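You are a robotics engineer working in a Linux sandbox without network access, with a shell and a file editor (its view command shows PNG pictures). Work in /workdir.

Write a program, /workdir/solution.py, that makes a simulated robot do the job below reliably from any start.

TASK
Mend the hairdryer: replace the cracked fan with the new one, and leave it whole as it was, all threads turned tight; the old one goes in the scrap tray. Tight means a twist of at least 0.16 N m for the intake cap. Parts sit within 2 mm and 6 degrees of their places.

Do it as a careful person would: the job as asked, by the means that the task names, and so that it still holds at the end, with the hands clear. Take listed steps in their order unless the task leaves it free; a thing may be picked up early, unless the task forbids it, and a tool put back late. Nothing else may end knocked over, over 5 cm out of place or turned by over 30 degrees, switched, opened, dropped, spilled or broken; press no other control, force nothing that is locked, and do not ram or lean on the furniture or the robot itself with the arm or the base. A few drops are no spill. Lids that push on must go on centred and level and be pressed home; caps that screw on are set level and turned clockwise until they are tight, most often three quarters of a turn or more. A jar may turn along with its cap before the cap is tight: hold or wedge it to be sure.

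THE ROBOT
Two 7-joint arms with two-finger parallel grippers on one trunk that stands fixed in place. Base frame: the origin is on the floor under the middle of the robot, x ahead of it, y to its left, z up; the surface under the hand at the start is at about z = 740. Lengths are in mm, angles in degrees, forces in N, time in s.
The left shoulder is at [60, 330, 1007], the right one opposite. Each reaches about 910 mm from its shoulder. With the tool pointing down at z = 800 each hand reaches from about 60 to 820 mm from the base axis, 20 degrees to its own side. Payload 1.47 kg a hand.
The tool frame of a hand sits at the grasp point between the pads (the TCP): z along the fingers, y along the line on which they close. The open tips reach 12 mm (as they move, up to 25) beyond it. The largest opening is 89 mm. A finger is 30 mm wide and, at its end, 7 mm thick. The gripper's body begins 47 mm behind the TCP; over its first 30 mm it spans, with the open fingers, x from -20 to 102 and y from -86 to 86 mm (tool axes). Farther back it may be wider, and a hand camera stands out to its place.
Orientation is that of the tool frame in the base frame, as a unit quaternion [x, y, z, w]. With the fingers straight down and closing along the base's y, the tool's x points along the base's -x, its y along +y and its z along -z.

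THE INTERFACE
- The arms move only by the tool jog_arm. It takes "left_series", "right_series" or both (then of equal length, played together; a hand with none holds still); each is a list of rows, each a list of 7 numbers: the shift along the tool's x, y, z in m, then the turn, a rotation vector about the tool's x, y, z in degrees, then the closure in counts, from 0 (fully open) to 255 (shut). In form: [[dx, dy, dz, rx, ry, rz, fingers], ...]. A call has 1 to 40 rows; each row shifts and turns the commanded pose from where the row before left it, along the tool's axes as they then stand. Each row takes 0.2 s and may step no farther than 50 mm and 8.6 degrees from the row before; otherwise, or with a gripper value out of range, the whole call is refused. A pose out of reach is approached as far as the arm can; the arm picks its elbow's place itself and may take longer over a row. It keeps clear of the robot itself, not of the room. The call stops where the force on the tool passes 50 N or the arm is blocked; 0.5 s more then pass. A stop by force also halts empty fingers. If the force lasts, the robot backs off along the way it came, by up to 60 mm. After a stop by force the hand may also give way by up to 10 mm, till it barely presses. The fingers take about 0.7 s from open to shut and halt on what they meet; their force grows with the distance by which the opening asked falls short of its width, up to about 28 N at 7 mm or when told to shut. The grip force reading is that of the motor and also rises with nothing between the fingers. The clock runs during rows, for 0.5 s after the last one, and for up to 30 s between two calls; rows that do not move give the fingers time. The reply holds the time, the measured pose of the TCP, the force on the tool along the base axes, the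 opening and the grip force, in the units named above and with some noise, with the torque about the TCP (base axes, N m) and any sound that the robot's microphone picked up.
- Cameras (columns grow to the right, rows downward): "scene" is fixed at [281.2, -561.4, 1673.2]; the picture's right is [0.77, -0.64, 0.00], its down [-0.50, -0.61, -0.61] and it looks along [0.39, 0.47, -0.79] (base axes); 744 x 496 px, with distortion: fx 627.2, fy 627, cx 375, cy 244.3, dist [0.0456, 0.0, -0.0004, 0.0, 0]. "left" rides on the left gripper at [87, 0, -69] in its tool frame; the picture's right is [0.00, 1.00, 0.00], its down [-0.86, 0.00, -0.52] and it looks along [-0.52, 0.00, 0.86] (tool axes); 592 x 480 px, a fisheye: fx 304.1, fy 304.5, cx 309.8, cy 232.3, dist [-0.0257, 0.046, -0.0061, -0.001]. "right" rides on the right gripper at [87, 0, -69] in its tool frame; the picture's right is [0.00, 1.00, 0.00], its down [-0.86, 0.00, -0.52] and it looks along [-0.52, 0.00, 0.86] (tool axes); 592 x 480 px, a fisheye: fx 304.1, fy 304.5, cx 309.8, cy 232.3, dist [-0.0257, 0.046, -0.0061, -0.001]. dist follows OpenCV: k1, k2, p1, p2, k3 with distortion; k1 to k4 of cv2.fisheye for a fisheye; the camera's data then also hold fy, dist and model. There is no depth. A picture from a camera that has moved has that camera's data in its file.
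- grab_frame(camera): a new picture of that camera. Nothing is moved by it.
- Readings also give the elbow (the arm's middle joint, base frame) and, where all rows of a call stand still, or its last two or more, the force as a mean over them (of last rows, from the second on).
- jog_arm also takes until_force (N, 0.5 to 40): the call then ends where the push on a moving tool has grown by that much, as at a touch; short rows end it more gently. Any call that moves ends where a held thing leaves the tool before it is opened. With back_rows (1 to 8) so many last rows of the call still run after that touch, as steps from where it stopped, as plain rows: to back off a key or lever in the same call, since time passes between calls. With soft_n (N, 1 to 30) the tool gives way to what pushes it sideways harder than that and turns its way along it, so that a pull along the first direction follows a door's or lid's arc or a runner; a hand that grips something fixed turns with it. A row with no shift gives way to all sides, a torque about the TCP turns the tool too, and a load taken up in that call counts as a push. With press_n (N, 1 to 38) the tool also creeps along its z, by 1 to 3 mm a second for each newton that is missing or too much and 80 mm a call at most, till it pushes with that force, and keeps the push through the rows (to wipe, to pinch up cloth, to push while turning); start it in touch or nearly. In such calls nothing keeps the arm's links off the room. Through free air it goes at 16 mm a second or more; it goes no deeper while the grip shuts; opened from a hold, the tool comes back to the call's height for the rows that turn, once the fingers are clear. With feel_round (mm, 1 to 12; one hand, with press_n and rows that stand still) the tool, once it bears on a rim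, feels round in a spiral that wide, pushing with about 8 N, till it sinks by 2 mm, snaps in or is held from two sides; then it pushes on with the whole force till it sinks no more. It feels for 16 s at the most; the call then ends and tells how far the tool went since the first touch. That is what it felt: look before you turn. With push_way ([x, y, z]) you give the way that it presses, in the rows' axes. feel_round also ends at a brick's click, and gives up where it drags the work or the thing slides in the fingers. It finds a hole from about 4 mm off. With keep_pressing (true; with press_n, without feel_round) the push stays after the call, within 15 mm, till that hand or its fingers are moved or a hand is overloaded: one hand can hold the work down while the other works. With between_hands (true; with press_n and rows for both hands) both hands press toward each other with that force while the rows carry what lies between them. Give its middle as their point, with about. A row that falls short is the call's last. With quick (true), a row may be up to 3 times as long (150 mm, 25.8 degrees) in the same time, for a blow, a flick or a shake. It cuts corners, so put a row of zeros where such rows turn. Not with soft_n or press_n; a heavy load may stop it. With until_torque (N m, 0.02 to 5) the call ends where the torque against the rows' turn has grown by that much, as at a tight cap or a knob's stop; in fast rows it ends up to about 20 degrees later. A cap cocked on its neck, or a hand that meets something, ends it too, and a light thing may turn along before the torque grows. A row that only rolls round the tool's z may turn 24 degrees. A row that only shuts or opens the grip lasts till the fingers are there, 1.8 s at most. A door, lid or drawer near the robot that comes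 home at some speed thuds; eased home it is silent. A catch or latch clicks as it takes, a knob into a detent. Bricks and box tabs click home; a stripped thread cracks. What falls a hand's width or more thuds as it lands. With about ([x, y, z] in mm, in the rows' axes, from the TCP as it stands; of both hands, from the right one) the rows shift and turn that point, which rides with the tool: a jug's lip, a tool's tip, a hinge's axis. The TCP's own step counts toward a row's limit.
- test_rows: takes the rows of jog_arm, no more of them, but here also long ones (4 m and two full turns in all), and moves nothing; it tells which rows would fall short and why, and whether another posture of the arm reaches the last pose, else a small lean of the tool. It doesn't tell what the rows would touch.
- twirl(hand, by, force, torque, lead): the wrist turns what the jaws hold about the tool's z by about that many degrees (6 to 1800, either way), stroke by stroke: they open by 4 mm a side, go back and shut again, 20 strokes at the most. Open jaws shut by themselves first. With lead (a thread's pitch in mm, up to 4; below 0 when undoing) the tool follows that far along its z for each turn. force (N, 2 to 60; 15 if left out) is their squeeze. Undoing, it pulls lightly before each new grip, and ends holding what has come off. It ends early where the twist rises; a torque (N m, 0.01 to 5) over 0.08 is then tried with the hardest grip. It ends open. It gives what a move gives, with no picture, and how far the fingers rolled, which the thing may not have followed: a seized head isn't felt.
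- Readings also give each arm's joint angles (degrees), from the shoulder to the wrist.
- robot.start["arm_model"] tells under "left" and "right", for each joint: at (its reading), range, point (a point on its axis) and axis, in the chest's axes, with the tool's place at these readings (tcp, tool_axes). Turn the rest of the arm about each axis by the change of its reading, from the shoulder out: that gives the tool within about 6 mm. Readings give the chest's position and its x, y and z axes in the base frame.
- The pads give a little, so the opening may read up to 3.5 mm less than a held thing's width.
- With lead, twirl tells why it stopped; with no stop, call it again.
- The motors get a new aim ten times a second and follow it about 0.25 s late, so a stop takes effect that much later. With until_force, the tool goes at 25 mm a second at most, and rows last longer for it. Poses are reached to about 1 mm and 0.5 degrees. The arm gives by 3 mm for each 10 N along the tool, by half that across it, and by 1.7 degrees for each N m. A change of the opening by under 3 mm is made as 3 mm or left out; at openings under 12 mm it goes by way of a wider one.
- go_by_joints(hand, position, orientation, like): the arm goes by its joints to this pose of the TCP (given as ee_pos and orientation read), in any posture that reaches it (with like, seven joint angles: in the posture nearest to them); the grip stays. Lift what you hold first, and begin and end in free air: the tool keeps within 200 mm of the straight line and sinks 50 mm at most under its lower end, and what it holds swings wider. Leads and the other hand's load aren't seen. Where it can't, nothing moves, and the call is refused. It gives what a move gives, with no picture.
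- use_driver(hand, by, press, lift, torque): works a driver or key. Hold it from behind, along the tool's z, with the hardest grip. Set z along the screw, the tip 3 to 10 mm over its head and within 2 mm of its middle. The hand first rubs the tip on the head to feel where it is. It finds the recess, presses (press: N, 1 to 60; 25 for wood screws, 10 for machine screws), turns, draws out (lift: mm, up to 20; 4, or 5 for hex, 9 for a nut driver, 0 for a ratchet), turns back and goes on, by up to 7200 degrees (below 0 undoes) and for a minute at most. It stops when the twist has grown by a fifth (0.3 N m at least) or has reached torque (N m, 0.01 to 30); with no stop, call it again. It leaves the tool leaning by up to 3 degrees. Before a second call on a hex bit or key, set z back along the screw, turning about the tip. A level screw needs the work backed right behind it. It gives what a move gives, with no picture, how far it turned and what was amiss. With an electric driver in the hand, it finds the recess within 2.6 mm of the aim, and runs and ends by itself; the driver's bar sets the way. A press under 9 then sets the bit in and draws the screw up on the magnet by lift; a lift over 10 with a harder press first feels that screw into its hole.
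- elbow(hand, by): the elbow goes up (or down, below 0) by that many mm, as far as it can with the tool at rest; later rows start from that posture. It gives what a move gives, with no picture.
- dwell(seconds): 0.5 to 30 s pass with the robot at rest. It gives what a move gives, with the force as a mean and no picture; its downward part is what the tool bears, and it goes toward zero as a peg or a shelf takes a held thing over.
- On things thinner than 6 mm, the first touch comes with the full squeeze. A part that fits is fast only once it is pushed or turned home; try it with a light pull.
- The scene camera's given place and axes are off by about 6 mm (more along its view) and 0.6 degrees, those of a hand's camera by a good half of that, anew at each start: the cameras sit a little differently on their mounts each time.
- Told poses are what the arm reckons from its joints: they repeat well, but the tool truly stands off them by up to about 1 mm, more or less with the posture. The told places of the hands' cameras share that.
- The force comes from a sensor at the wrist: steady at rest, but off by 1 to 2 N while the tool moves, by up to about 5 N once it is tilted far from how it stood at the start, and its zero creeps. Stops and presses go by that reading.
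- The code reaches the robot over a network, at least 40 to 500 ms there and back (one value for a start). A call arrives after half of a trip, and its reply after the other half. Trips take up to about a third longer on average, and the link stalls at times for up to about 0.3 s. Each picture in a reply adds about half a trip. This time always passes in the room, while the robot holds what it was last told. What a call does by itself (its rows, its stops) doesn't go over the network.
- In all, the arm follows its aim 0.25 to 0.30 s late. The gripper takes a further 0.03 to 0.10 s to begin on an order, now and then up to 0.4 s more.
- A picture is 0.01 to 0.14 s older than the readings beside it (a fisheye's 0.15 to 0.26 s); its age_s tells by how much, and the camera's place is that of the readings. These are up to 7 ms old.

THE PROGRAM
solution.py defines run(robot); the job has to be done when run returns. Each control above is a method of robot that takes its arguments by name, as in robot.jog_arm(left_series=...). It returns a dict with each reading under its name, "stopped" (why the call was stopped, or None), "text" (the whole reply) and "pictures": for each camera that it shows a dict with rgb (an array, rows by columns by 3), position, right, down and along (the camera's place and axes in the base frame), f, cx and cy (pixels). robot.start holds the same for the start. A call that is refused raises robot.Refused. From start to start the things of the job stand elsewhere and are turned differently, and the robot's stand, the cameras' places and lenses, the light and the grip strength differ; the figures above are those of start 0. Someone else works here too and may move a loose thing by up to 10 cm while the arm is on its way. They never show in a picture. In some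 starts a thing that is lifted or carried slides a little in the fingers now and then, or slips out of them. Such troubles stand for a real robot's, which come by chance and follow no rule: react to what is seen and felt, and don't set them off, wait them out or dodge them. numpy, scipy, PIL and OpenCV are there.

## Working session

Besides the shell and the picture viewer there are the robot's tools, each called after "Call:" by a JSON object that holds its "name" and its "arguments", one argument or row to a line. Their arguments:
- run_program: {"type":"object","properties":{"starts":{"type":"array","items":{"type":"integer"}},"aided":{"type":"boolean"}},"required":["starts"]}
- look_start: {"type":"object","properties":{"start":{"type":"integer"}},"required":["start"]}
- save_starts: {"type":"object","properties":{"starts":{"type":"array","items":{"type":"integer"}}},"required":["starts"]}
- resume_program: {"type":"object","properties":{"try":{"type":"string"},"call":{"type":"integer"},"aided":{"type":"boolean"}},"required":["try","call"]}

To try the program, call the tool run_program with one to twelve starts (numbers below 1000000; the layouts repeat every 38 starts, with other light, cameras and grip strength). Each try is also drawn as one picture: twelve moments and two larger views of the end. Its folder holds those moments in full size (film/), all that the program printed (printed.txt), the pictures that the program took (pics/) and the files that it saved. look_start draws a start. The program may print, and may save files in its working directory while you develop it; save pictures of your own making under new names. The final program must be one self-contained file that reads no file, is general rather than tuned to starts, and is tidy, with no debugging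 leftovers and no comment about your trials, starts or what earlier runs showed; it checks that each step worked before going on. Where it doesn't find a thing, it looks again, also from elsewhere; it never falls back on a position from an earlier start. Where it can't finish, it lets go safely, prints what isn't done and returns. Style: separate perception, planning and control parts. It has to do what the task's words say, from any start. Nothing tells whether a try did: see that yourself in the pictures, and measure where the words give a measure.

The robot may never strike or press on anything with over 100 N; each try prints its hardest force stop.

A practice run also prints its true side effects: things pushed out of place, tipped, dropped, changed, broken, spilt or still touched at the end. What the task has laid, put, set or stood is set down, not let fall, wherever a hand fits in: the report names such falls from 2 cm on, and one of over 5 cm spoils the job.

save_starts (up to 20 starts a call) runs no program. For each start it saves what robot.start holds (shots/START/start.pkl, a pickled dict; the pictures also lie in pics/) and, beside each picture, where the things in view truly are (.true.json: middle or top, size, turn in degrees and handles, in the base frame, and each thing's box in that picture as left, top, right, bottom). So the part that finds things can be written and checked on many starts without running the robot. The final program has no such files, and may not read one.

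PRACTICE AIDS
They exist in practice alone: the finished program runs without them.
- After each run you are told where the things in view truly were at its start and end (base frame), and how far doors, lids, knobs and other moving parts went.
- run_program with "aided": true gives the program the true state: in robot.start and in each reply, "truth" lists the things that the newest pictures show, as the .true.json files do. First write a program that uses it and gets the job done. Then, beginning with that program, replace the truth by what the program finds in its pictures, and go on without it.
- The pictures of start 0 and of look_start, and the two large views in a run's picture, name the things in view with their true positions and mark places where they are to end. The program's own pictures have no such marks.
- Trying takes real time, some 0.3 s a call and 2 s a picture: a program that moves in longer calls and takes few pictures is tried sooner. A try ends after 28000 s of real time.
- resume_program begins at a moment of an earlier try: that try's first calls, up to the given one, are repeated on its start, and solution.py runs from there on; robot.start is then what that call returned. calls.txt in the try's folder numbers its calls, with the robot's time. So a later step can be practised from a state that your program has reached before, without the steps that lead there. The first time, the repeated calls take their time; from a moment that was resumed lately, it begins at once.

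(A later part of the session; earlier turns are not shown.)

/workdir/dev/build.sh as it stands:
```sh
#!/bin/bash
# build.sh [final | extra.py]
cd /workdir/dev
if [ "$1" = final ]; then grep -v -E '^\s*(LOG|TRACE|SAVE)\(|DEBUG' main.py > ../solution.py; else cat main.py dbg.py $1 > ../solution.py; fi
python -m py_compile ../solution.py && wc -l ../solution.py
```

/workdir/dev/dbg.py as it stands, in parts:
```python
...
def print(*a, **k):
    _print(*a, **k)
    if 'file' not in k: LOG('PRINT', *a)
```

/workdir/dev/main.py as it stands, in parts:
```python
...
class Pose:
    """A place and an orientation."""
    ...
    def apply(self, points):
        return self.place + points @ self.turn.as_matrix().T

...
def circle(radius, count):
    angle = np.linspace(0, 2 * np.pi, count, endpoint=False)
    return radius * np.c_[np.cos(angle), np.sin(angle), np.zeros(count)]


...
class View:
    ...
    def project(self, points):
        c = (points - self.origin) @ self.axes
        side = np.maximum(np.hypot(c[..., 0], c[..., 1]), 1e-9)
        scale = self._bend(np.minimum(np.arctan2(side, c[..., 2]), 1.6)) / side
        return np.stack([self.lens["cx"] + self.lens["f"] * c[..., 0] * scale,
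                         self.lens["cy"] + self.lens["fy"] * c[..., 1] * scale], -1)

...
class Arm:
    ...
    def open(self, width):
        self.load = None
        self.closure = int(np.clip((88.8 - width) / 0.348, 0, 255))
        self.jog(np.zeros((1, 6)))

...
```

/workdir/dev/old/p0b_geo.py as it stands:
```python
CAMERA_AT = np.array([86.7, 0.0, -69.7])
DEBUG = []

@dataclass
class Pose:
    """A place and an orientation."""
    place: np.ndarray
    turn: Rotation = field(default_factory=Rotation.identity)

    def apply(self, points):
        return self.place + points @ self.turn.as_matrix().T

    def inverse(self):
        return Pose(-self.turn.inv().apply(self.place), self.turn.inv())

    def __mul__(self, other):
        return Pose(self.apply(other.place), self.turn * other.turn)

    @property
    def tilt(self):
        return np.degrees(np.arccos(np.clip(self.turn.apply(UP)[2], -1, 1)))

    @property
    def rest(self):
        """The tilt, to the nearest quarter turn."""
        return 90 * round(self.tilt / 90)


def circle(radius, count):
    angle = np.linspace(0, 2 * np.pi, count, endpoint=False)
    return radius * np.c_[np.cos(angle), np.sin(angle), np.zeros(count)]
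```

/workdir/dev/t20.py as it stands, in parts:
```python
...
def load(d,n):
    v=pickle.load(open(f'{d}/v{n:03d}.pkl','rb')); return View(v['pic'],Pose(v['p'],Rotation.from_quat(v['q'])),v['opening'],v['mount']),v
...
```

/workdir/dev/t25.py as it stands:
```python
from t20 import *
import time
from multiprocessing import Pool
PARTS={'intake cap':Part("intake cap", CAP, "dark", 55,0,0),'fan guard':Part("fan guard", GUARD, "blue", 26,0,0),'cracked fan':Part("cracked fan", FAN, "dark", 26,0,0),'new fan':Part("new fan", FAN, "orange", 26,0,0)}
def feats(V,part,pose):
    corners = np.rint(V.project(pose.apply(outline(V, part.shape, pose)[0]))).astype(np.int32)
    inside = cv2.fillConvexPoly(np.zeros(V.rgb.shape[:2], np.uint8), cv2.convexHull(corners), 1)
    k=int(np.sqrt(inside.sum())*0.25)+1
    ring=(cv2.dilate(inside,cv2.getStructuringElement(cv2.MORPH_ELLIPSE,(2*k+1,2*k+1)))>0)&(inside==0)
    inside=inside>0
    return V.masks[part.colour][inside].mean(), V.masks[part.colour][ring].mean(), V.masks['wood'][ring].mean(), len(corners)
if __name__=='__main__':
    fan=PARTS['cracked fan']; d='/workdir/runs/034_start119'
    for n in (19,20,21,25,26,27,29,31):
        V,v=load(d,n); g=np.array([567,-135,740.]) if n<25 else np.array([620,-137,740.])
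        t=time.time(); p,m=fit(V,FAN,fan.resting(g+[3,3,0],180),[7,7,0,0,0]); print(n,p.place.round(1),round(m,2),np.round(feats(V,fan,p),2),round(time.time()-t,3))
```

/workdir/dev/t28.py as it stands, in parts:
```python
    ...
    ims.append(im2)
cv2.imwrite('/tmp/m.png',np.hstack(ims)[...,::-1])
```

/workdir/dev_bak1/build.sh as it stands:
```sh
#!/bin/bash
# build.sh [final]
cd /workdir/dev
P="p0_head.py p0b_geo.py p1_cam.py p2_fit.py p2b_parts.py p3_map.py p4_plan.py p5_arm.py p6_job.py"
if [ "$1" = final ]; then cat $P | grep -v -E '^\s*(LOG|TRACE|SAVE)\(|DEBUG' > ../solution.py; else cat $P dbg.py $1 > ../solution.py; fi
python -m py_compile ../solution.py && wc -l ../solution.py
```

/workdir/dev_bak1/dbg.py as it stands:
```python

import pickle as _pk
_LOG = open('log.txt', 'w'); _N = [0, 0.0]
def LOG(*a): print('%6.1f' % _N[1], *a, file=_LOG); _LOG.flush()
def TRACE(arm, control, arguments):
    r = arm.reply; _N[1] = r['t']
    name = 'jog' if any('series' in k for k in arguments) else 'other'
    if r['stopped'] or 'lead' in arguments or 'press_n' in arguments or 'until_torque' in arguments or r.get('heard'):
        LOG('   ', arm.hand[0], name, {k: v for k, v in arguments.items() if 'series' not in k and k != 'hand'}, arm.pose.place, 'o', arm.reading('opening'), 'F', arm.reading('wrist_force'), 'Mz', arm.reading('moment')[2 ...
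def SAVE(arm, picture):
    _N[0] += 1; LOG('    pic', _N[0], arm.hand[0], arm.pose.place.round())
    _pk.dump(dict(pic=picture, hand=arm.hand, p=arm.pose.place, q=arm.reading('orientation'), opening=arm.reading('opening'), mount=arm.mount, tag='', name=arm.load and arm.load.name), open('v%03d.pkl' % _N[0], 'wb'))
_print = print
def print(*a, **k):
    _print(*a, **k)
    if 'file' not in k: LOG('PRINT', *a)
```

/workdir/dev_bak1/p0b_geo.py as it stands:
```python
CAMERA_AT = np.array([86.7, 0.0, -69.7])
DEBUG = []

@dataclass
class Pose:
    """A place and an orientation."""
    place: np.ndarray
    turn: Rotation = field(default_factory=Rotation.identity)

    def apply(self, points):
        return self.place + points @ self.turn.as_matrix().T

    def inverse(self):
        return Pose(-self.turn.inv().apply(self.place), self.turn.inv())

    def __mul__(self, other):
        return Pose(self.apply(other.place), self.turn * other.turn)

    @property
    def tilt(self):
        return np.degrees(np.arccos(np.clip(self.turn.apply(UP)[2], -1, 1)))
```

```bash
cd /workdir/dev && ./build.sh; cat t20.py | head -30
```

```text
1286 ../solution.py
import glob,pickle,re,sys,numpy as np
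src=open("main.py").read(); exec(src)
def load(d,n):
    v=pickle.load(open(f'{d}/v{n:03d}.pkl','rb')); return View(v['pic'],Pose(v['p'],Rotation.from_quat(v['q'])),v['opening'],v['mount']),v
a=np.linspace(0,2*np.pi,24,endpoint=False); D=np.vstack([np.c_[r*np.cos(a),r*np.sin(a),0*a] for r in (5,10,15,19)])
if __name__=='__main__':
  R={'dryer':[],'hold':[],'table':[],'inv':[]}
  for d in sorted(glob.glob('/workdir/runs/02[123]_*')):
    L=open(d+'/log.txt').read()
    ax=np.array([float(x) for x in re.search(r'motor \[(.*?)\]',L)[1].split()])[:2]
    sd=np.array([float(x) for x in re.search(r'set down intake cap \[(.*?)\]',L)[1].split()])
    for k,n in (('dryer',9),('hold',10),('table',12)):
        V,v=load(d,n)
        top={'dryer':np.r_[ax,937],'hold':v['p']+[0,0,17],'table':np.r_[sd[:2],812]}[k]
        R[k].append(V.sample(V.rgb[...,1],top+D).mean())
  for s,ns in ((6,(11,12,13,14)),(7,(12,13,14))):
    d=f'/workdir/runs/024_start{s}'
    for n in ns:
        V,v=load(d,n); T=[t for t in pickle.load(open(f'{d}/t{n:03d}.pkl','rb')) if t['name']=='intake cap'][0]
        R['inv'].append(V.sample(V.rgb[...,1],np.array(T['centre'])+[0,0,36]+D).mean())
  for k in R: print(k,np.percentile(R[k],[0,10,50,100]).round(2))
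```

Call:
{"name": "run_program", "arguments": {
  "starts": [163,155]
}}

```text
start 163: the program ran to its end; ended at 477 s after 171 calls; force stops 0; side effects: none; picture: runs/043_start163/film.png
truly, at the start (base frame, mm): new fan middle [559.0, 4.0, 751.0], turned -120.0 degrees; intake cap middle [655.0, -50.0, 901.0], turned -90.0 degrees; scrap top [675.0, -360.0, 744.0], turned -90.0 degrees; sediment cartridge middle [405.0, -50.0, 782.0], turned -101.0 degrees
truly, at the end (base frame, mm): new fan middle [655.0, -50.0, 890.0], turned -144.0 degrees; intake cap middle [655.0, -50.0, 901.0], turned -91.0 degrees; cracked fan middle [680.0, -365.0, 755.0], turned -119.0 degrees; scrap top [675.0, -360.0, 744.0], turned -90.0 degrees; scrap tray middle [675.0, -360.0, 754.0], turned -90.0 degrees
The new fan is in, the cap is tight and the cracked fan is in the scrap tray.

start 155: the program ran to its end; ended at 739 s after 322 calls; force stops 0; side effects: wf sediment was pushed out of place; picture: runs/043_start155/film.png
truly, at the start (base frame, mm): new fan middle [552.0, 177.0, 751.0], turned -26.0 degrees; intake cap middle [655.0, 100.0, 901.0], turned -90.0 degrees; scrap top [675.0, -210.0, 744.0], turned -90.0 degrees; sediment cartridge middle [405.0, 100.0, 782.0], turned -101.0 degrees
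truly, at the end (base frame, mm): intake cap middle [655.0, 100.0, 901.0], turned 50.0 degrees; cracked fan middle [675.0, -211.0, 755.0], turned -156.0 degrees; scrap top [675.0, -210.0, 744.0], turned -90.0 degrees; sediment cartridge middle [415.0, 151.0, 782.0], turned -80.0 degrees; scrap tray middle [675.0, -210.0, 754.0], turned -90.0 degrees
Trying again: something is in the way under the intake cap.
Trying again: something is in the way under the intake cap.
Trying again: something is in the way under the intake cap.
Trying again: the new fan slipped out of the fingers.
Trying again: something is in the way under the new fan.
The new fan is in, the cap is tight and the cracked fan is in the scrap tray.
```

```bash
cd /workdir && grep -v -E ' twist ' runs/043_start155/log.txt | cut -c1-190 | sed -n 14,150p
```

```text
  52.4 DONE find the dryer, the tray and the new fan
  63.7     pic 9 l [656.  99. 987.] J [43, 40, -37, 63, 23, 83, -146]
  63.7 bearings intake cap [-0.6 -0.2  1.2]
 123.9     l other {'force': 30, 'by': -900, 'lead': -3} [654.6  99.9 932.5] o 56.8 F [0.3, -0.3, -0.4] Mz 0.0 it has come off its thread and is still held 
 130.3     pic 10 l [ 654.  100. 1000.] J [46, 41, -43, 62, 27, 86, 162]
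 130.3 hold intake cap [-0.7  0.3 55. ] 0.1
 145.7     pic 11 l [585. 314. 826.] J [4, 21, -3, 115, 1, 44, -136]
 147.6 correct [585.2 314.1 825.5] [585. 314. 820.]
 150.2     l jog {'until_force': 3} [587.5 314.4 823.2] o 56.0 F [0.6, -0.7, -0.4] Mz 0.0 stopped in row 3 (left hand): touch 
 150.2 set down intake cap [588.1 315.1 768.2] 0
 150.2 PRINT Trying again: something is in the way under the intake cap.
 158.2     pic 12 l [715. 420. 825.] J [-5, 46, -4, 73, 4, 61, -137]
 161.3     l jog {'until_force': 3} [715.5 419.5 822.4] o 56.0 F [-0.1, -0.3, 0.7] Mz 0.0 stopped in row 3 (left hand): touch 
 161.3 set down intake cap [715.8 420.2 767.4] 0
 161.3 PRINT Trying again: something is in the way under the intake cap.
 169.4     pic 13 l [719. 259. 825.] J [5, 47, 1, 72, -2, 61, -134]
 172.6     l jog {'until_force': 3} [719.9 258.9 822.2] o 56.0 F [-0.2, 0.0, 0.4] Mz -0.01 stopped in row 3 (left hand): touch 
 172.6 set down intake cap [720.5 259.6 767.2] 0
 172.6 PRINT Trying again: something is in the way under the intake cap.
 184.3     pic 14 l [489. -16. 825.] J [26, 26, 14, 108, -9, 47, -129]
 184.3 hold intake cap [ 5.5  0.6 81.9] 0.1
 189.7     l jog {'until_force': 3} [495.7 -15.3 822.2] o 56.0 F [0.3, -0.3, 0.1] Mz 0.0 stopped in row 12 (left hand): touch 
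 189.7 set down intake cap [490.3 -15.3 740.3] 0
 193.0     pic 15 l [495. -15. 877.] J [24, 22, 16, 104, -7, 55, -130]
 193.0 grasp intake cap left [489.8 -15.5 740. ] yaw 6 merit 30.0
 196.2     pic 16 l [490. -16. 886.] J [24, 21, 16, 105, -7, 56, -130]
 201.4     pic 17 l [490. -15. 843.] J [24, 24, 16, 107, -9, 50, -129]
 206.9     pic 18 l [490. -15. 795.] J [25, 29, 15, 109, -11, 43, -128]
 210.6     pic 19 l [490. -15. 824.] J [24, 26, 16, 107, -9, 48, -129]
 210.6 hold intake cap [-0.8  0.3 55. ] 0.1
 212.6     pic 20 l [489. -16. 825.] J [24, 26, 16, 108, -10, 47, -128]
 212.6 hold intake cap [-0.5  0.5 55. ] 0.1
 217.8     l jog {'until_force': 3} [489.7 -15.5 795.3] o 56.0 F [0.0, -0.2, 0.0] Mz -0.01 stopped in row 13 (left hand): touch 
 217.8 set down intake cap [490.3 -14.9 740.3] 0
 221.1     pic 21 l [489. -16. 877.] J [23, 22, 18, 105, -8, 54, -129]
 221.1 DONE unscrew the intake cap
 227.3     pic 22 l [655. 101. 979.] J [14, 35, 12, 66, -7, 79, -132]
 227.3 bearings fan guard [-0.4 -0.2  0.7]
 241.6     pic 23 l [655. 100. 941.] J [13, 36, 12, 72, -7, 73, -131]
 241.6 hold fan guard [-0.7  0.5 26. ] 0.1
 249.1     pic 24 l [474. 419. 796.] J [-9, 9, -3, 138, 1, 33, -136]
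 249.1 hold fan guard [-1.   0.6 26. ] 0.1
 253.9     l jog {'until_force': 3} [475.1 418.9 765.7] o 46.8 F [0.2, -0.1, -0.1] Mz -0.01 stopped in row 12 (left hand): touch 
 253.9 set down fan guard [475.2 420.  739.7] 0
 257.5     pic 25 l [475. 419. 861.] J [-9, 0, -3, 135, 0, 44, -135]
 257.5 DONE lift off the guard with its filters
 265.3     pic 26 l [654. 100. 950.] J [13, 36, 13, 71, -8, 74, -130]
 265.3 bearings cracked fan [ 0.1  0.  -0.1]
 275.9     pic 27 l [655. 100. 939.] J [12, 36, 13, 73, -8, 72, -131]
 275.9 hold cracked fan [-0.2  0.4 26.1] 0.0
 283.5     pic 28 l [345. -21. 795.] J [25, 15, 25, 132, -11, 35, -127]
 283.5 hold cracked fan [-0.4  0.3 26.1] 0.0
 288.3     l jog {'until_force': 3} [345.2 -20.6 766. ] o 37.6 F [0.0, -0.5, 0.2] Mz -0.01 stopped in row 12 (left hand): touch 
 288.3 set down cracked fan [345.7 -20.4 739.9] 0
 291.4     pic 29 l [345. -21. 826.] J [24, 10, 28, 131, -7, 40, -130]
 291.4 grasp cracked fan right [345.5 -20.6 740. ] yaw 2 merit 30.0
 311.9     pic 30 r [346. -22. 836.] J [65, 3, -18, 138, 2, 39, -136]
 317.0     pic 31 r [346. -19. 793.] J [64, 10, -17, 139, 5, 32, -139]
 320.7     pic 32 r [346. -19. 766.] J [67, 14, -19, 139, 9, 28, -142]
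 324.1     pic 33 r [346. -19. 796.] J [68, 9, -20, 138, 6, 33, -139]
 324.1 hold cracked fan [ 0.1  0.9 26.3] 0.1
 332.4     pic 34 r [ 674. -210.  816.] J [33, 43, -29, 85, 23, 58, -148]
 332.4 hold cracked fan [ 0.2  0.8 26.3] 0.1
 337.9     r jog {'until_force': 3} [ 675.5 -211.2  770.4] o 38.0 F [-0.3, -0.8, 0.6] Mz 0.01 stopped in row 13 (right hand): touch 
 337.9 set down cracked fan [ 675.9 -210.4  744.1] 0
 340.9     pic 35 r [ 675. -211.  830.] J [33, 42, -29, 85, 22, 58, -148]
 340.9 DONE put the cracked fan in the scrap tray
 340.9 grasp new fan left [549.9 179.7 740. ] yaw 13 merit 19.1
 355.4     pic 36 l [549. 180. 835.] J [8, 18, 9, 118, -4, 45, -147]
 360.5     pic 37 l [552. 178. 793.] J [9, 23, 9, 118, -6, 39, -146]
 364.2     pic 38 l [552. 177. 766.] J [9, 27, 9, 118, -6, 36, -145]
 368.1     pic 39 l [552. 177. 796.] J [8, 23, 9, 117, -6, 40, -146]
 368.1 hold new fan [ 0.3  0.5 25.9] 0.2
 371.2     l jog {} [582.7 154.1 952.6] o 20.4 F [0.0, -0.4, -0.1] Mz -0.01 stopped in row 11 (left hand): the held thing left the tool thud
 371.2 PRINT Trying again: the new fan slipped out of the fingers.
 376.9     pic 40 l [583. 154. 953.] J [9, 17, 11, 98, -3, 66, -136]
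 376.9 identify new fan [561. 156. 755.] 0:0.43 180:0.42 170:0.37 17:0.35
 382.4     pic 41 l [561. 156. 910.] J [9, 15, 11, 109, -3, 57, -133]
 382.4 identify new fan [561. 156. 751.] 180:0.45 174:0.39 0:0.36 7:0.34
 382.4 inspect new fan (array([561., 156., 751.]), 180) 0.45
 382.4 grasp new fan right [561.  156.  761.7] yaw -16 merit 51.1
 404.8     pic 42 r [556. 157. 836.] J [72, 49, -29, 81, -10, 44, -104]
 409.9     pic 43 r [556. 158. 793.] J [71, 53, -28, 81, -10, 40, -102]
 413.2     pic 44 r [558. 157. 771.] J [70, 55, -27, 80, -10, 38, -101]
 417.1     pic 45 r [558. 157. 801.] J [70, 52, -27, 81, -11, 41, -102]
 417.1 hold new fan [-0.6  0.9 11.3] 150.0
 428.0     pic 46 r [524. 111. 795.] J [16, 54, 14, 82, 55, 66, -128]
 428.0 hold new fan [-0.6  0.7 11.3] 150.0
 433.2     r jog {'until_force': 3} [524.5 111.9 765.2] o 37.6 F [0.2, 0.0, 0.5] Mz 0.02 stopped in row 13 (right hand): touch 
 433.2 set down new fan [520.3 120.5 759. ] 90
 436.5     pic 47 r [525. 112. 842.] J [17, 49, 13, 82, 55, 69, -124]
 436.5 grasp new fan left [520.9 120.  758.8] yaw 300 merit 15.2
 464.7     pic 48 l [512. 134. 852.] J [5, 6, 17, 138, 55, 20, 92]
 469.8     pic 49 l [514. 132. 809.] J [4, 13, 19, 136, 64, 15, 82]
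 474.5     pic 50 l [514. 132. 770.] J [0, 21, 24, 134, 74, 10, 70]
 478.6     pic 51 l [513. 132. 800.] J [2, 15, 22, 136, 66, 14, 80]
 478.6 hold new fan [-7.9  0.2 18.1] 60.0
 499.1     pic 52 l [ 375. -124.  785.] J [17, 51, 24, 91, 39, 70, -133]
 499.1 hold new fan [-7.6  0.4 14.7] 62.8
 502.1     l jog {'until_force': 3} [ 373.8 -126.   777.5] o 36.4 F [1.1, 0.7, 0.0] Mz -0.01 stopped in row 3 (left hand): touch 
 502.1 set down new fan [ 365.6 -131.   764. ] 0
 502.1 PRINT Trying again: something is in the way under the new fan.
 516.4     pic 53 l [338.   6. 783.] J [29, 34, -5, 117, 57, 80, -156]
 516.4 hold new fan [-7.6  0.5 14.7] 62.8
 520.4     l jog {'until_force': 3} [338.1   5.7 764.8] o 36.4 F [1.6, 1.0, -0.5] Mz -0.05 stopped in row 8 (left hand): touch 
 520.4 set down new fan [ 3.304e+02 -1.000e-01  7.513e+02] 0
 523.5     pic 54 l [338.   6. 826.] J [30, 28, -7, 118, 56, 83, -152]
 523.5 grasp new fan left [334.3   3.5 740. ] yaw -5 merit 30.0
 532.8     pic 55 l [334.   3. 836.] J [48, 4, 2, 136, -1, 40, -134]
 537.8     pic 56 l [335.   3. 793.] J [47, 10, 3, 138, -1, 32, -135]
 541.5     pic 57 l [336.   3. 766.] J [51, 14, -1, 138, 1, 28, -136]
 545.4     pic 58 l [335.   3. 796.] J [51, 9, -1, 137, 0, 33, -135]
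 545.4 hold new fan [ 0.6  0.3 26.3] 0.0
 551.8     pic 59 l [569.  75. 954.] J [37, 20, -12, 94, 5, 67, -132]
 551.8 hold new fan [ 1.   0.4 26.3] 0.0
 554.6     pic 60 l [656. 101. 953.] J [29, 36, -12, 70, 7, 75, -139]
 554.6 hold new fan [ 0.7  0.6 26.3] 0.0
 554.6 motor [655.2 101.1 878.5] [654.8 100.4] 0.42
 556.9     pic 61 l [656. 101. 930.] J [29, 36, -11, 73, 7, 72, -139]
 556.9 hold new fan [ 0.8  0.4 26.3] 0.0
 560.4     l jog {'until_force': 4} [656.4 100.8 924.7] o 38.0 F [-0.1, -0.5, -0.1] Mz -0.01 stopped in row 5 (left hand): touch 
 560.4 touch new fan 19.4
 561.8     l jog {'press_n': 6} [656.1 100.8 912.4] o 38.0 F [0.5, -0.7, -0.2] Mz 0.0 None 
 561.8 pressed new fan 7.1
 563.6     l jog {'until_force': 3} [656.2 100.9 905.4] o 38.0 F [0.3, -0.1, 0.3] Mz -0.01 stopped in row 6 (left hand): touch 
 563.6 pressed new fan 0.1
 567.5     pic 62 l [656. 101. 946.] J [28, 36, -11, 71, 6, 74, -138]
 567.5 seated new fan (array([-1.3, -0.8,  0.6]), np.float64(2.1))
 567.5 DONE fit the new fan
 567.5 grasp fan guard left [474.4 419.1 740. ] yaw 57 merit 30.0
 576.7     pic 63 l [474. 419. 870.] J [13, -1, -25, 135, -1, 46, -134]
 581.8     pic 64 l [474. 419. 827.] J [13, 5, -25, 138, 3, 38, -138]
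 588.3     pic 65 l [474. 419. 767.] J [14, 15, -25, 138, 13, 28, -145]
 592.1     pic 66 l [475. 419. 797.] J [15, 10, -27, 138, 8, 33, -141]
 592.1 hold fan guard [-0.6  0.7 26.8] 0.1
 598.6     pic 67 l [611. 178. 946.] J [26, 21, -13, 94, 5, 66, -144]
 598.6 hold fan guard [-0.6  0.6 26.8] 0.1
```

```bash
cd /workdir/dev && cat > t30.py <<'EOF'
from t20 import *
d='/workdir/runs/043_start155'
ims=[]
for n in map(int,sys.argv[1:]):
    V,v=load(d,n); im=v['pic']['rgb'].copy()
    for c,col in (((405,100),(0,255,0)),((415,151),(255,0,0))):
        for z in (740,824):
            P=V.project(np.r_[c,z]+circle(18,24)); cv2.polylines(im,[np.rint(P).astype(np.int32)],True,col,1)
    im=cv2.resize(im,None,fx=.6,fy=.6,interpolation=cv2.INTER_AREA); cv2.putText(im,str(n),(5,20),0,.7,(255,255,0),2); ims.append(im)
cv2.imwrite('/tmp/m.png',np.vstack([np.hstack(ims[i:i+4]) for i in range(0,len(ims),4)])[...,::-1])
EOF
python t30.py 11 22 36 40 41 42 46 47 48 50 53 59
```

```text
(no output)
```

View /tmp/m.png

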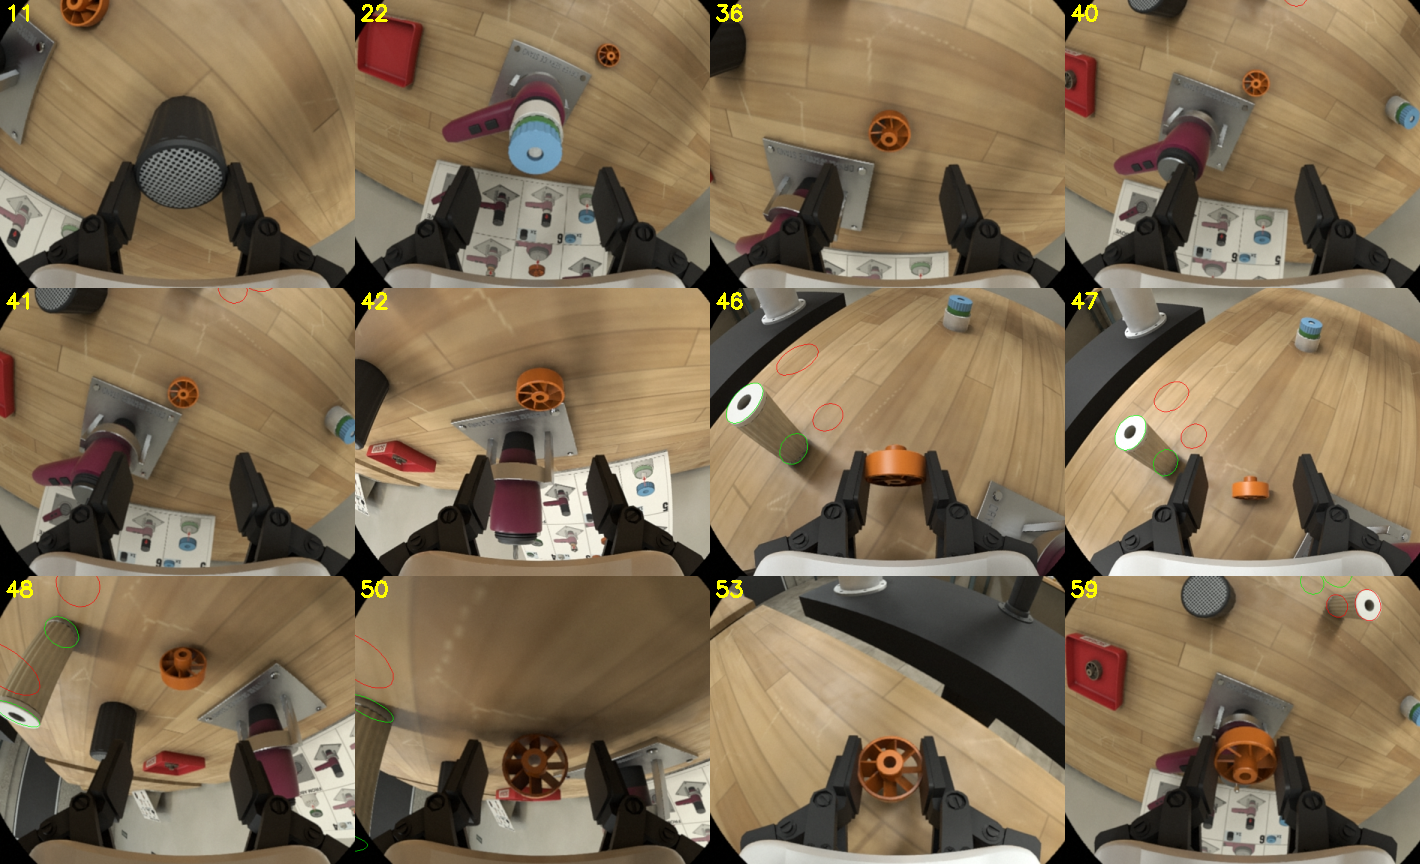

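```bash
cd /workdir && awk '$1>474 && $1<553' runs/043_start155/joints.txt; ls runs/043_start155/film; cat dev/t28.py | head -60; ls shots | head -3
```

```text
474.5 l call [514, 132, 770] [0, 21, 24, 134, 74, 10, 70]
476.9 l call [514, 132, 770] [0, 21, 24, 134, 74, 10, 70]
478.6 l call [513, 132, 800] [2, 15, 22, 136, 66, 14, 80]
482.6 l call [497, 102, 875] [17, 11, 11, 120, -2, 50, 118]
485.6 l call [460, 34, 875] [18, 12, 20, 118, -5, 50, 59]
488.5 l call [424, -34, 862] [17, 18, 30, 115, -12, 50, 1]
491.6 l call [388, -102, 845] [15, 28, 43, 109, -24, 52, -54]
492.6 l call [388, -101, 845] [23, 25, 33, 109, -18, 50, -58]
495.7 l call [374, -123, 846] [-2, 48, 53, 100, 8, 59, -108]
497.1 l call [375, -123, 845] [22, 36, 22, 98, 34, 66, -124]
499.1 l call [375, -124, 785] [17, 51, 24, 91, 39, 70, -133]
500.9 l call [373, -126, 779] [16, 54, 25, 90, 39, 72, -134]
502.1 l call [374, -126, 778] [16, 54, 25, 90, 39, 72, -134]
504.2 l call [374, -125, 850] [14, 46, 27, 92, 40, 76, -130]
506.3 l call [374, -125, 850] [14, 46, 27, 92, 40, 76, -130]
507.6 l call [373, -125, 850] [22, 44, 16, 91, 47, 80, -133]
510.4 l call [374, -125, 851] [54, 23, 2, 106, -1, 50, -90]
513.3 l call [338, 6, 850] [42, 6, -2, 132, 30, 52, -122]
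516.4 l call [338, 6, 783] [29, 34, -5, 117, 57, 80, -156]
518.2 l call [338, 6, 778] [29, 35, -5, 117, 57, 80, -156]
520.4 l call [338, 6, 765] [30, 37, -7, 116, 58, 80, -157]
521.5 l call [338, 6, 765] [30, 37, -7, 116, 58, 80, -157]
523.5 l call [338, 6, 826] [30, 28, -7, 118, 56, 83, -152]
526.8 l call [338, 5, 826] [30, 28, -7, 118, 56, 83, -152]
530.1 l call [338, 5, 870] [48, 0, 1, 134, 0, 46, -91]
532.8 l call [334, 3, 836] [48, 4, 2, 136, -1, 40, -134]
537.8 l call [335, 3, 793] [47, 10, 3, 138, -1, 32, -135]
541.5 l call [336, 3, 766] [51, 14, -1, 138, 1, 28, -136]
543.8 l call [336, 4, 766] [52, 14, -2, 138, 0, 28, -135]
545.4 l call [335, 3, 796] [51, 9, -1, 137, 0, 33, -135]
549.8 l call [522, 60, 894] [38, 17, -9, 108, 3, 55, -133]
551.8 l call [569, 75, 954] [37, 20, -12, 94, 5, 67, -132]
00_0s.png
01_25s.png
02_50s.png
03_124s.png
04_157s.png
05_201s.png
06_242s.png
07_301s.png
08_382s.png
09_477s.png
10_588s.png
11_739s.png
from t25 import *
fan=PARTS['new fan']; ims=[]
V,v=load('/workdir/runs/035_start12',32); g=np.array([598,222,743.])
c=V.project(g+UP*11); Rr=45; S=400/(2*Rr)
M=np.array([[S,0,-(c[0]-Rr)*S],[0,S,-(c[1]-Rr)*S]])
im=cv2.warpAffine(v['pic']['rgb'],M,(400,400),flags=cv2.INTER_CUBIC); ims.append(im)
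for rest,t in ((0,15),(180,15),(180,0)):
    p,m=fit(V,FAN,fan.resting(g-UP*3*(t==0),rest),[7,7,0,t,t]); print(p.apply(UP*11).round(),round(p.tilt),round(m,2)); im2=im.copy()
    for q in V.project(p.apply(outline(V,FAN,p)[0])): cv2.circle(im2,tuple(np.rint(M@np.r_[q,1]).astype(int)),1,(0,255,0),-1)
    ims.append(im2)
cv2.imwrite('/tmp/m.png',np.hstack(ims)[...,::-1])
0
1
10
```

View /workdir/runs/043_start155/film.png

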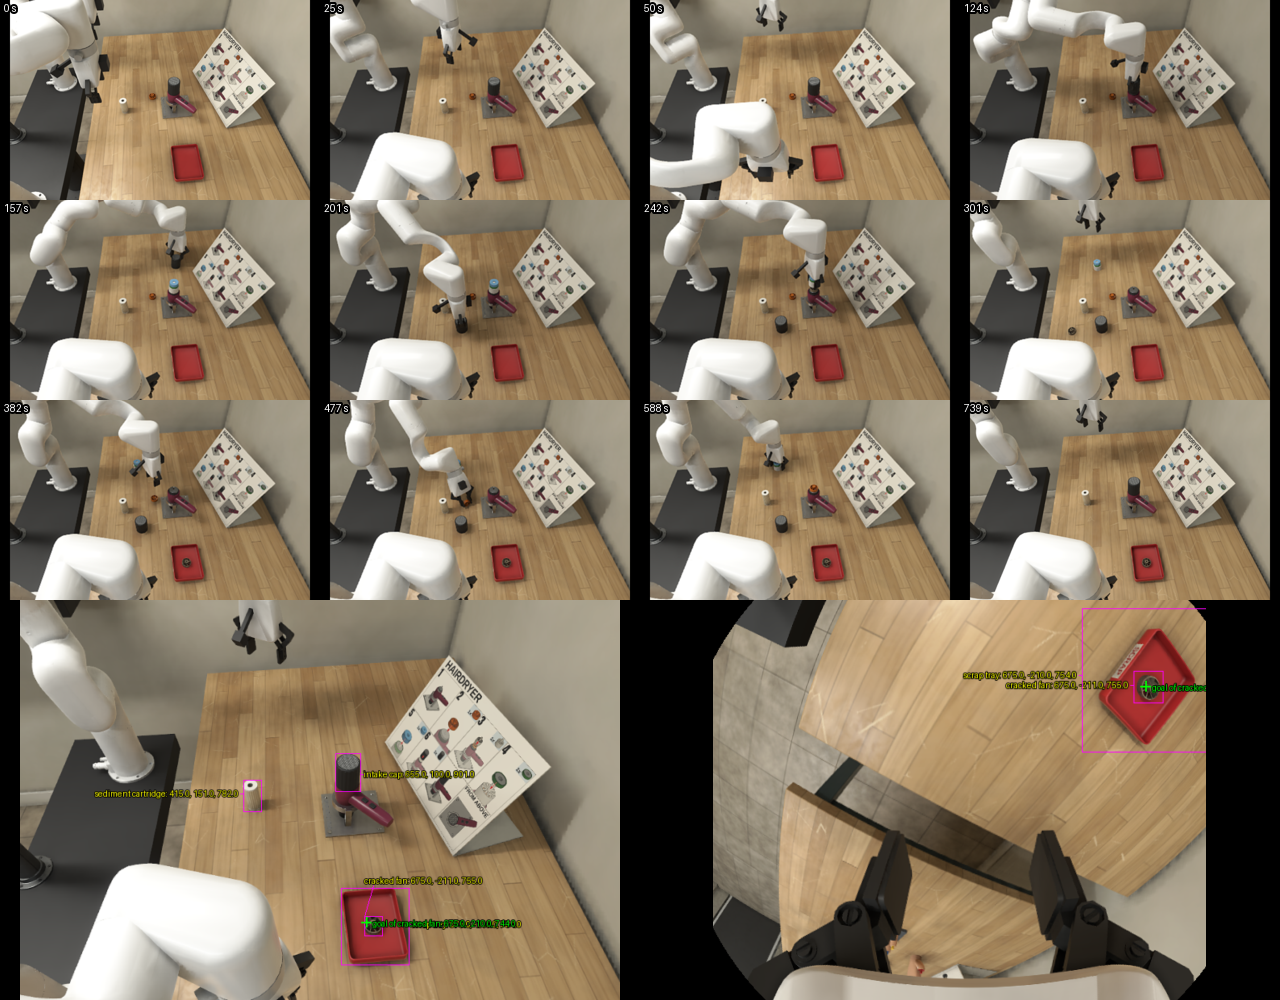

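```bash
cd /workdir/dev && cat > t31.py <<'EOF'
from t20 import *
np.set_printoptions(suppress=True,precision=1,linewidth=200)
S=pickle.load(open('/workdir/shots/0/start.pkl','rb'))
M=S['arm_model']['left']
if __name__=='__main__': print(M)
C=np.array(S['chest position'])
def fk(q,M=M):
    T=Pose(C.copy()); pts=[];axes=[]
    for j,a in zip(M['joints'],q):
        p,ax=np.array(j['point'],float),np.array(j['axis'],float)
        pts.append(T.apply(p)); axes.append(T.turn.apply(ax))
        R=Rotation.from_rotvec(ax*(a-j['at']),degrees=True)
        T=T*Pose(p-R.apply(p),R)
    return np.array(pts),np.array(axes),T.apply(np.array(M['tcp'],float)),T.turn.apply(np.array(M['tool_axes'],float))
if __name__=='__main__':
  for l in open('/workdir/runs/043_start155/joints.txt'):
    t=float(l.split()[0])
    if 474<t<533:
        q=eval(l[l.index('] [')+2:]); P,A,tcp,ax=fk(q)
        print(t,'tcp',tcp.round(),'z',ax[2].round(2).tolist(),'x',ax[0].round(2).tolist(),'J4',P[3].round(),'J5',P[4].round(),'J6',P[5].round(),'J7',P[6].round())
EOF
python t31.py
```

```text
{'at': [53.82, -20.18, -16.16, 105.45, -5.5, 93.96, -141.77], 'range': [[-175.0, 175.0], [-116.0, 118.0], [-175.0, 175.0], [-3.0, 181.0], [-175.0, 175.0], [-95.0, 178.0], [-175.0, 175.0]], 'point': [[60.0, 330.0, 0.0], [60.0, 330.0, 0.0], [0.4, 411.6, 275.0], [40.1, 382.0, 292.4], [308.9, 179.7, 393.1], [308.9, 179.7, 393.1], [368.6, 132.7, 296.1]], 'axis': [[0.0, 0.0, -1.0], [0.8072, 0.5903, 0.0], [0.2036, -0.2784, -0.9386], [0.6211, 0.7778, -0.096], [-0.7837, 0.6173, -0.0693], [0.6188, 0.7856, -0.0004], [0.0001, 0.0004, 1.0]], 'slides': [False, False, False, False, False, False, False], 'tcp': [368.6, 132.6, 146.3], 'tool_axes': [[-1.0, -0.0001, 0.0001], [-0.0001, 1.0, -0.0004], [-0.0001, -0.0004, -1.0]]}Traceback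 (most recent call last):
  File "/workdir/dev/t31.py", line 19, in <module>
    q=eval(l[l.index('] [')+2:]); P,A,tcp,ax=fk(q)
                                             ~~^^^
  File "/workdir/dev/t31.py", line 9, in fk
    for j,a in zip(M['joints'],q):
                   ~^^^^^^^^^^
KeyError: 'joints'
```

```bash
cd /workdir/dev && python - <<'EOF'
s=open('t31.py').read()
s=s.replace("for j,a in zip(M['joints'],q):","for p,ax,a0,a in zip(M['point'],M['axis'],M['at'],q):").replace("p,ax=np.array(j['point'],float),np.array(j['axis'],float)","p,ax=np.array(p,float),np.array(ax,float)").replace("a-j['at']","a-a0").replace("if __name__=='__main__': print(M)\n","")
open('t31.py','w').write(s)
EOF
python t31.py
```

```text
474.5 tcp [513. 137. 768.] z [0.25, -0.43, -0.87] x [-0.45, 0.74, -0.5] J4 [ 210.  309. 1263.] J5 [400. 187. 995.] J6 [400. 187. 995.] J7 [475. 201. 898.]
476.9 tcp [513. 137. 768.] z [0.25, -0.43, -0.87] x [-0.45, 0.74, -0.5] J4 [ 210.  309. 1263.] J5 [400. 187. 995.] J6 [400. 187. 995.] J7 [475. 201. 898.]
478.6 tcp [511. 128. 800.] z [0.25, -0.44, -0.86] x [-0.44, 0.74, -0.5] J4 [ 182.  306. 1277.] J5 [ 391.  189. 1021.] J6 [ 391.  189. 1021.] J7 [474. 194. 930.]
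482.6 tcp [492. 102. 872.] z [-0.02, -0.0, -1.0] x [0.02, 1.0, -0.0] J4 [ 159.  289. 1285.] J5 [ 430.  139. 1120.] J6 [ 430.  139. 1120.] J7 [ 495.  102. 1022.]
485.6 tcp [460.  26. 881.] z [0.01, -0.01, -1.0] x [0.95, 0.31, 0.0] J4 [ 158.  279. 1283.] J5 [ 400.   79. 1127.] J6 [ 400.   79. 1127.] J7 [ 459.   28. 1031.]
488.5 tcp [424. -34. 862.] z [0.0, 0.0, -1.0] x [0.61, -0.79, -0.0] J4 [ 180.  266. 1272.] J5 [ 378.   26. 1109.] J6 [ 378.   26. 1109.] J7 [ 423.  -35. 1012.]
491.6 tcp [ 382. -105.  848.] z [0.0, -0.0, -1.0] x [-0.55, -0.83, 0.0] J4 [ 216.  251. 1248.] J5 [ 355.  -33. 1094.] J6 [ 355.  -33. 1094.] J7 [ 382. -104.  997.]
492.6 tcp [ 390. -104.  850.] z [0.02, -0.01, -1.0] x [-0.55, -0.84, -0.0] J4 [ 199.  240. 1254.] J5 [ 354.  -33. 1096.] J6 [ 354.  -33. 1096.] J7 [ 388. -102. 1000.]
495.7 tcp [ 370. -123.  842.] z [-0.59, -0.38, -0.71] x [-0.59, -0.39, 0.7] J4 [ 300.  297. 1180.] J5 [ 463.   22. 1034.] J6 [ 463.   22. 1034.] J7 [459. -66. 948.]
497.1 tcp [ 371. -126.  844.] z [-0.6, -0.39, -0.7] x [-0.58, -0.39, 0.71] J4 [ 249.  233. 1215.] J5 [ 459.    6. 1048.] J6 [ 459.    6. 1048.] J7 [460. -68. 950.]
499.1 tcp [ 380. -125.  785.] z [-0.71, -0.49, -0.51] x [-0.42, -0.28, 0.86] J4 [ 300.  234. 1154.] J5 [501.  26. 955.] J6 [501.  26. 955.] J7 [486. -52. 861.]
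500.9 tcp [ 370. -123.  775.] z [-0.75, -0.49, -0.46] x [-0.38, -0.26, 0.89] J4 [ 308.  236. 1141.] J5 [504.  29. 935.] J6 [504.  29. 935.] J7 [482. -50. 844.]
502.1 tcp [ 370. -123.  775.] z [-0.75, -0.49, -0.46] x [-0.38, -0.26, 0.89] J4 [ 308.  236. 1141.] J5 [504.  29. 935.] J6 [504.  29. 935.] J7 [482. -50. 844.]
504.2 tcp [ 372. -124.  845.] z [-0.74, -0.49, -0.46] x [-0.38, -0.25, 0.89] J4 [ 290.  248. 1177.] J5 [ 505.   33. 1001.] J6 [ 505.   33. 1001.] J7 [483. -51. 914.]
506.3 tcp [ 372. -124.  845.] z [-0.74, -0.49, -0.46] x [-0.38, -0.25, 0.89] J4 [ 290.  248. 1177.] J5 [ 505.   33. 1001.] J6 [ 505.   33. 1001.] J7 [483. -51. 914.]
507.6 tcp [ 376. -124.  846.] z [-0.74, -0.5, -0.46] x [-0.38, -0.26, 0.89] J4 [ 277.  227. 1183.] J5 [ 508.   31. 1005.] J6 [ 508.   31. 1005.] J7 [486. -50. 914.]
510.4 tcp [ 373. -131.  856.] z [0.01, -0.01, -1.0] x [-0.83, -0.55, 0.0] J4 [ 154.  197. 1256.] J5 [ 329.  -65. 1101.] J6 [ 329.  -65. 1101.] J7 [ 372. -129. 1005.]
513.3 tcp [332.   6. 847.] z [-0.32, -0.24, -0.92] x [-0.71, -0.58, 0.4] J4 [ 123.  276. 1293.] J5 [ 343.   92. 1090.] J6 [ 343.   92. 1090.] J7 [380.  42. 984.]
516.4 tcp [336.   1. 786.] z [-0.69, -0.57, -0.45] x [-0.36, -0.27, 0.89] J4 [ 243.  234. 1221.] J5 [461. 147. 959.] J6 [461. 147. 959.] J7 [439.  86. 854.]
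518.2 tcp [333.   3. 779.] z [-0.69, -0.57, -0.45] x [-0.35, -0.28, 0.89] J4 [ 246.  232. 1217.] J5 [460. 147. 952.] J6 [460. 147. 952.] J7 [437.  88. 846.]
520.4 tcp [340.   8. 767.] z [-0.68, -0.57, -0.45] x [-0.35, -0.29, 0.89] J4 [ 252.  227. 1210.] J5 [465. 151. 941.] J6 [465. 151. 941.] J7 [442.  94. 835.]
521.5 tcp [340.   8. 767.] z [-0.68, -0.57, -0.45] x [-0.35, -0.29, 0.89] J4 [ 252.  227. 1210.] J5 [465. 151. 941.] J6 [465. 151. 941.] J7 [442.  94. 835.]
523.5 tcp [342.   3. 830.] z [-0.68, -0.57, -0.46] x [-0.36, -0.28, 0.89] J4 [ 222.  244. 1241.] J5 [ 462.  153. 1002.] J6 [ 462.  153. 1002.] J7 [443.  89. 898.]
526.8 tcp [342.   3. 830.] z [-0.68, -0.57, -0.46] x [-0.36, -0.28, 0.89] J4 [ 222.  244. 1241.] J5 [ 462.  153. 1002.] J6 [ 462.  153. 1002.] J7 [443.  89. 898.]
530.1 tcp [341.   7. 871.] z [-0.0, 0.0, -1.0] x [-0.77, -0.64, 0.0] J4 [  94.  290. 1300.] J5 [ 291.   64. 1118.] J6 [ 291.   64. 1118.] J7 [ 341.    7. 1021.]
532.8 tcp [336.   3. 836.] z [0.01, 0.01, -1.0] x [-1.0, 0.08, -0.01] J4 [ 107.  275. 1296.] J5 [ 286.   60. 1083.] J6 [ 286.   60. 1083.] J7 [335.   2. 986.]
```

```bash
cd /workdir/runs && python - <<'EOF'
import glob,re,collections,numpy as np
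D=collections.defaultdict(list); N=collections.Counter()
for d in sorted(glob.glob('0*_start*')):
    try: L=open(d+'/log.txt').read()
    except: continue
    if int(d[:3])<18: continue
    prev={}
    for m in re.finditer(r'hold (intake cap|fan guard|new fan|cracked fan) \[(.*?)\] (\S+)',L):
        p=[float(x) for x in m.group(2).split()]; g=55 if 'cap' in m.group(1) else 26; N[m.group(1)]+=1
        if float(m.group(3))<10 and p[2]-g>2.5: D[m.group(1)].append((d,round(p[2]-g),round(p[0]),round(float(m.group(3)))))
for k,v in D.items(): print(k,N[k],sorted(set(v),key=lambda x:-x[1])[:25])
print(N)
EOF
grep -c "" /dev/null; grep -h "doesn't show in the fingers" */printed.txt | sort | uniq -c; grep -l "in the way under" */printed.txt
```

```text
intake cap 1304 [('024_start5', 34, 0, 0), ('033_start17', 30, 0, 5), ('035_start9', 29, 3, 3), ('030_start13', 28, -17, 9), ('043_start155', 27, 6, 0), ('033_start31', 27, 0, 2), ('018_start40', 11, -1, 1), ('020_start65', 8, -3, 2), ('018_start46', 7, 0, 0), ('018_start39', 6, -1, 1), ('018_start46', 5, -2, 0), ('018_start46', 5, -1, 0), ('018_start46', 5, -1, 1), ('018_start46', 5, -2, 1), ('018_start39', 4, -2, 0), ('020_start68', 4, -2, 0), ('018_start46', 4, -1, 0), ('018_start49', 3, -1, 1), ('018_start45', 3, -2, 1), ('018_start38', 3, -2, 1), ('018_start49', 3, 0, 1)]
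fan guard 818 [('033_start10', 38, 3, 1), ('033_start22', 37, -14, 0), ('024_start6', 35, -3, 1), ('033_start24', 31, -9, 0), ('024_start7', 30, 1, 0), ('035_start12', 8, -1, 2), ('020_start65', 6, 0, 7), ('022_start90', 5, 0, 3), ('028_start8', 4, 1, 1), ('024_start2', 3, 0, 0)]
new fan 506 [('029_start26', 5, 0, 0)]
Counter({'intake cap': 1304, 'fan guard': 818, 'new fan': 506, 'cracked fan': 497})
0
      1 Trying again: the cracked fan doesn't show in the fingers.
      9 Trying again: the fan guard doesn't show in the fingers.
      1 Trying again: the intake cap doesn't show in the fingers.
      2 Trying again: the new fan doesn't show in the fingers.
024_start3/printed.txt
033_start24/printed.txt
041_start163/printed.txt
043_start155/printed.txt
```

```bash
cd /workdir/dev && cat inj.py; cat ev.sh
```

```text
# practice only: let the load go at a random moment of a carry, to exercise the recovery
import random as _rn, inspect as _ins
_jog = Arm.jog; _R = [None]; _CNT = {}; _PEND = [None]
PROB, MAXN, ONLY, TIP = 1.0, 1, ("new fan", "cracked fan"), 2
def _jog2(self, rows, **options):
    if _R[0] is None: _R[0] = _rn.Random(int(abs(self.robot.start['pictures']['left']['cx'] * 1000) + self.robot.start['left_ee_pos'][0] * 10))
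    fr = [f.function for f in _ins.stack(0)]
    if self.load and 'sweep' in fr and len(rows) > 4 and (not ONLY or self.load.name in ONLY):
        key = (self.load.name, 'refit' in fr)
        if _CNT.get(key, 0) < MAXN and _R[0].random() < PROB:
            k = _R[0].randrange(3, len(rows) - 1) if TIP < 2 else 3
            p = self.pose
            for r in rows[:k]: p = p * Pose(np.array(r[:3]) * 1000, Rotation.from_rotvec(r[3:6], degrees=True))
            if np.linalg.norm(p.place[:2] - _JOB[0].bench.axis) > (75 if TIP < 2 else 100):
                _CNT[key] = _CNT.get(key, 0) + 1
                wide = int((88.8 - self.load.width - 14) / 0.348)
                full = [[*map(float, r), 255 if i < k - 1 else wide] for i, r in enumerate(rows[:k + 1])] + [[0, 0, 0, 0, 0, 0, wide]] * 4 + [[0, 0, 0, 0, 0, 0, 255]] * 5
                if TIP:
                    a = _R[0].uniform(0, 6.28); w = _R[0].uniform(3, 8)
                    turn = [w * np.cos(a), w * np.sin(a), 0]
                    full = [[*map(float, r), 255] for r in rows[:k]] + [[0, 0, 0, *turn, 255]] * 3 + [[0, 0, 0, 0, 0, 0, wide]] * 4 + [[0, 0, 0, *[-t for t in turn], 255]] * 3 + [[0, 0, 0, 0, 0, 0, 255]] * 3
                if TIP == 2:
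                    n = _R[0].randrange(4, 9); up = max(0, 870 - p.place[2]) / 5000
                    out = p.place[:2] - shoulder(self.hand)[:2]; w = p.turn.inv().apply(np.r_[out / np.linalg.norm(out), 0]) * 8 * -SIDE[self.hand]
                    full = [[*map(float, r), 255] for r in rows[:min(k, 3)]] + [[0, 0, -up, 0, 0, 0, 255]] * 5 + [[0, 0, 0, *w, 255]] * n + [[0, 0, 0, 0, 0, 0, wide]] * 4 + [[0, 0, 0, *-w, 255]] * n + [[0, 0, 0, 0, 0, 0, 255]] * 3
                    full = [[float(x) for x in r[:6]] + [r[6]] for r in full]
                name = self.load.name; _PEND[0] = name
                LOG('INJECT', name, p.place.round())
                try:
                    return self.call(self.robot.jog_arm, **{f"{self.hand}_series": full})
                finally:
                    self.aim = self.stance()
    return _jog(self, rows, **options)
Arm.jog = _jog2
_JOB = [None]; _init = Repair.__init__
def _init2(self, robot): _JOB[0] = self; _init(self, robot)
Repair.__init__ = _init2
def _look(self):
    r = self.robot.grab_frame(camera=self.hand); picture = r["pictures"][self.hand]
    SAVE(self, picture)
    _pk.dump(r.get('truth'), open('t%03d.pkl' % _N[0], 'wb'))
    if _PEND[0] and r.get('truth'):
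        T = [t for t in r['truth'] if t['name'] == _PEND[0] or (_PEND[0] == 'fan guard' and t['name'] in ('lint screen', 'air filter'))]
        if T: LOG('LANDED', *[(t['name'], t['centre'], t['tilt']) for t in T]); _PEND[0] = None
    return View(picture, self.pose, self.reading("opening"), self.mount)
Arm.look = _look
cd /workdir/runs; for d in $1_*; do echo "== $d"; grep -E "LANDED|grasp|set down|PRINT Try|DONE" $d/log.txt | grep -E "$2" | sed -E -e 's/\.[0-9]+//g' -e "s/[][(),']//g" -e 's/^ *[0-9]+ //' -e 's/intake cap|PRINT Trying again: the|merit//g' -e 's/ +/ /g' | tr '\n' '|' | cut -c1-${3:-600}; echo; done
```

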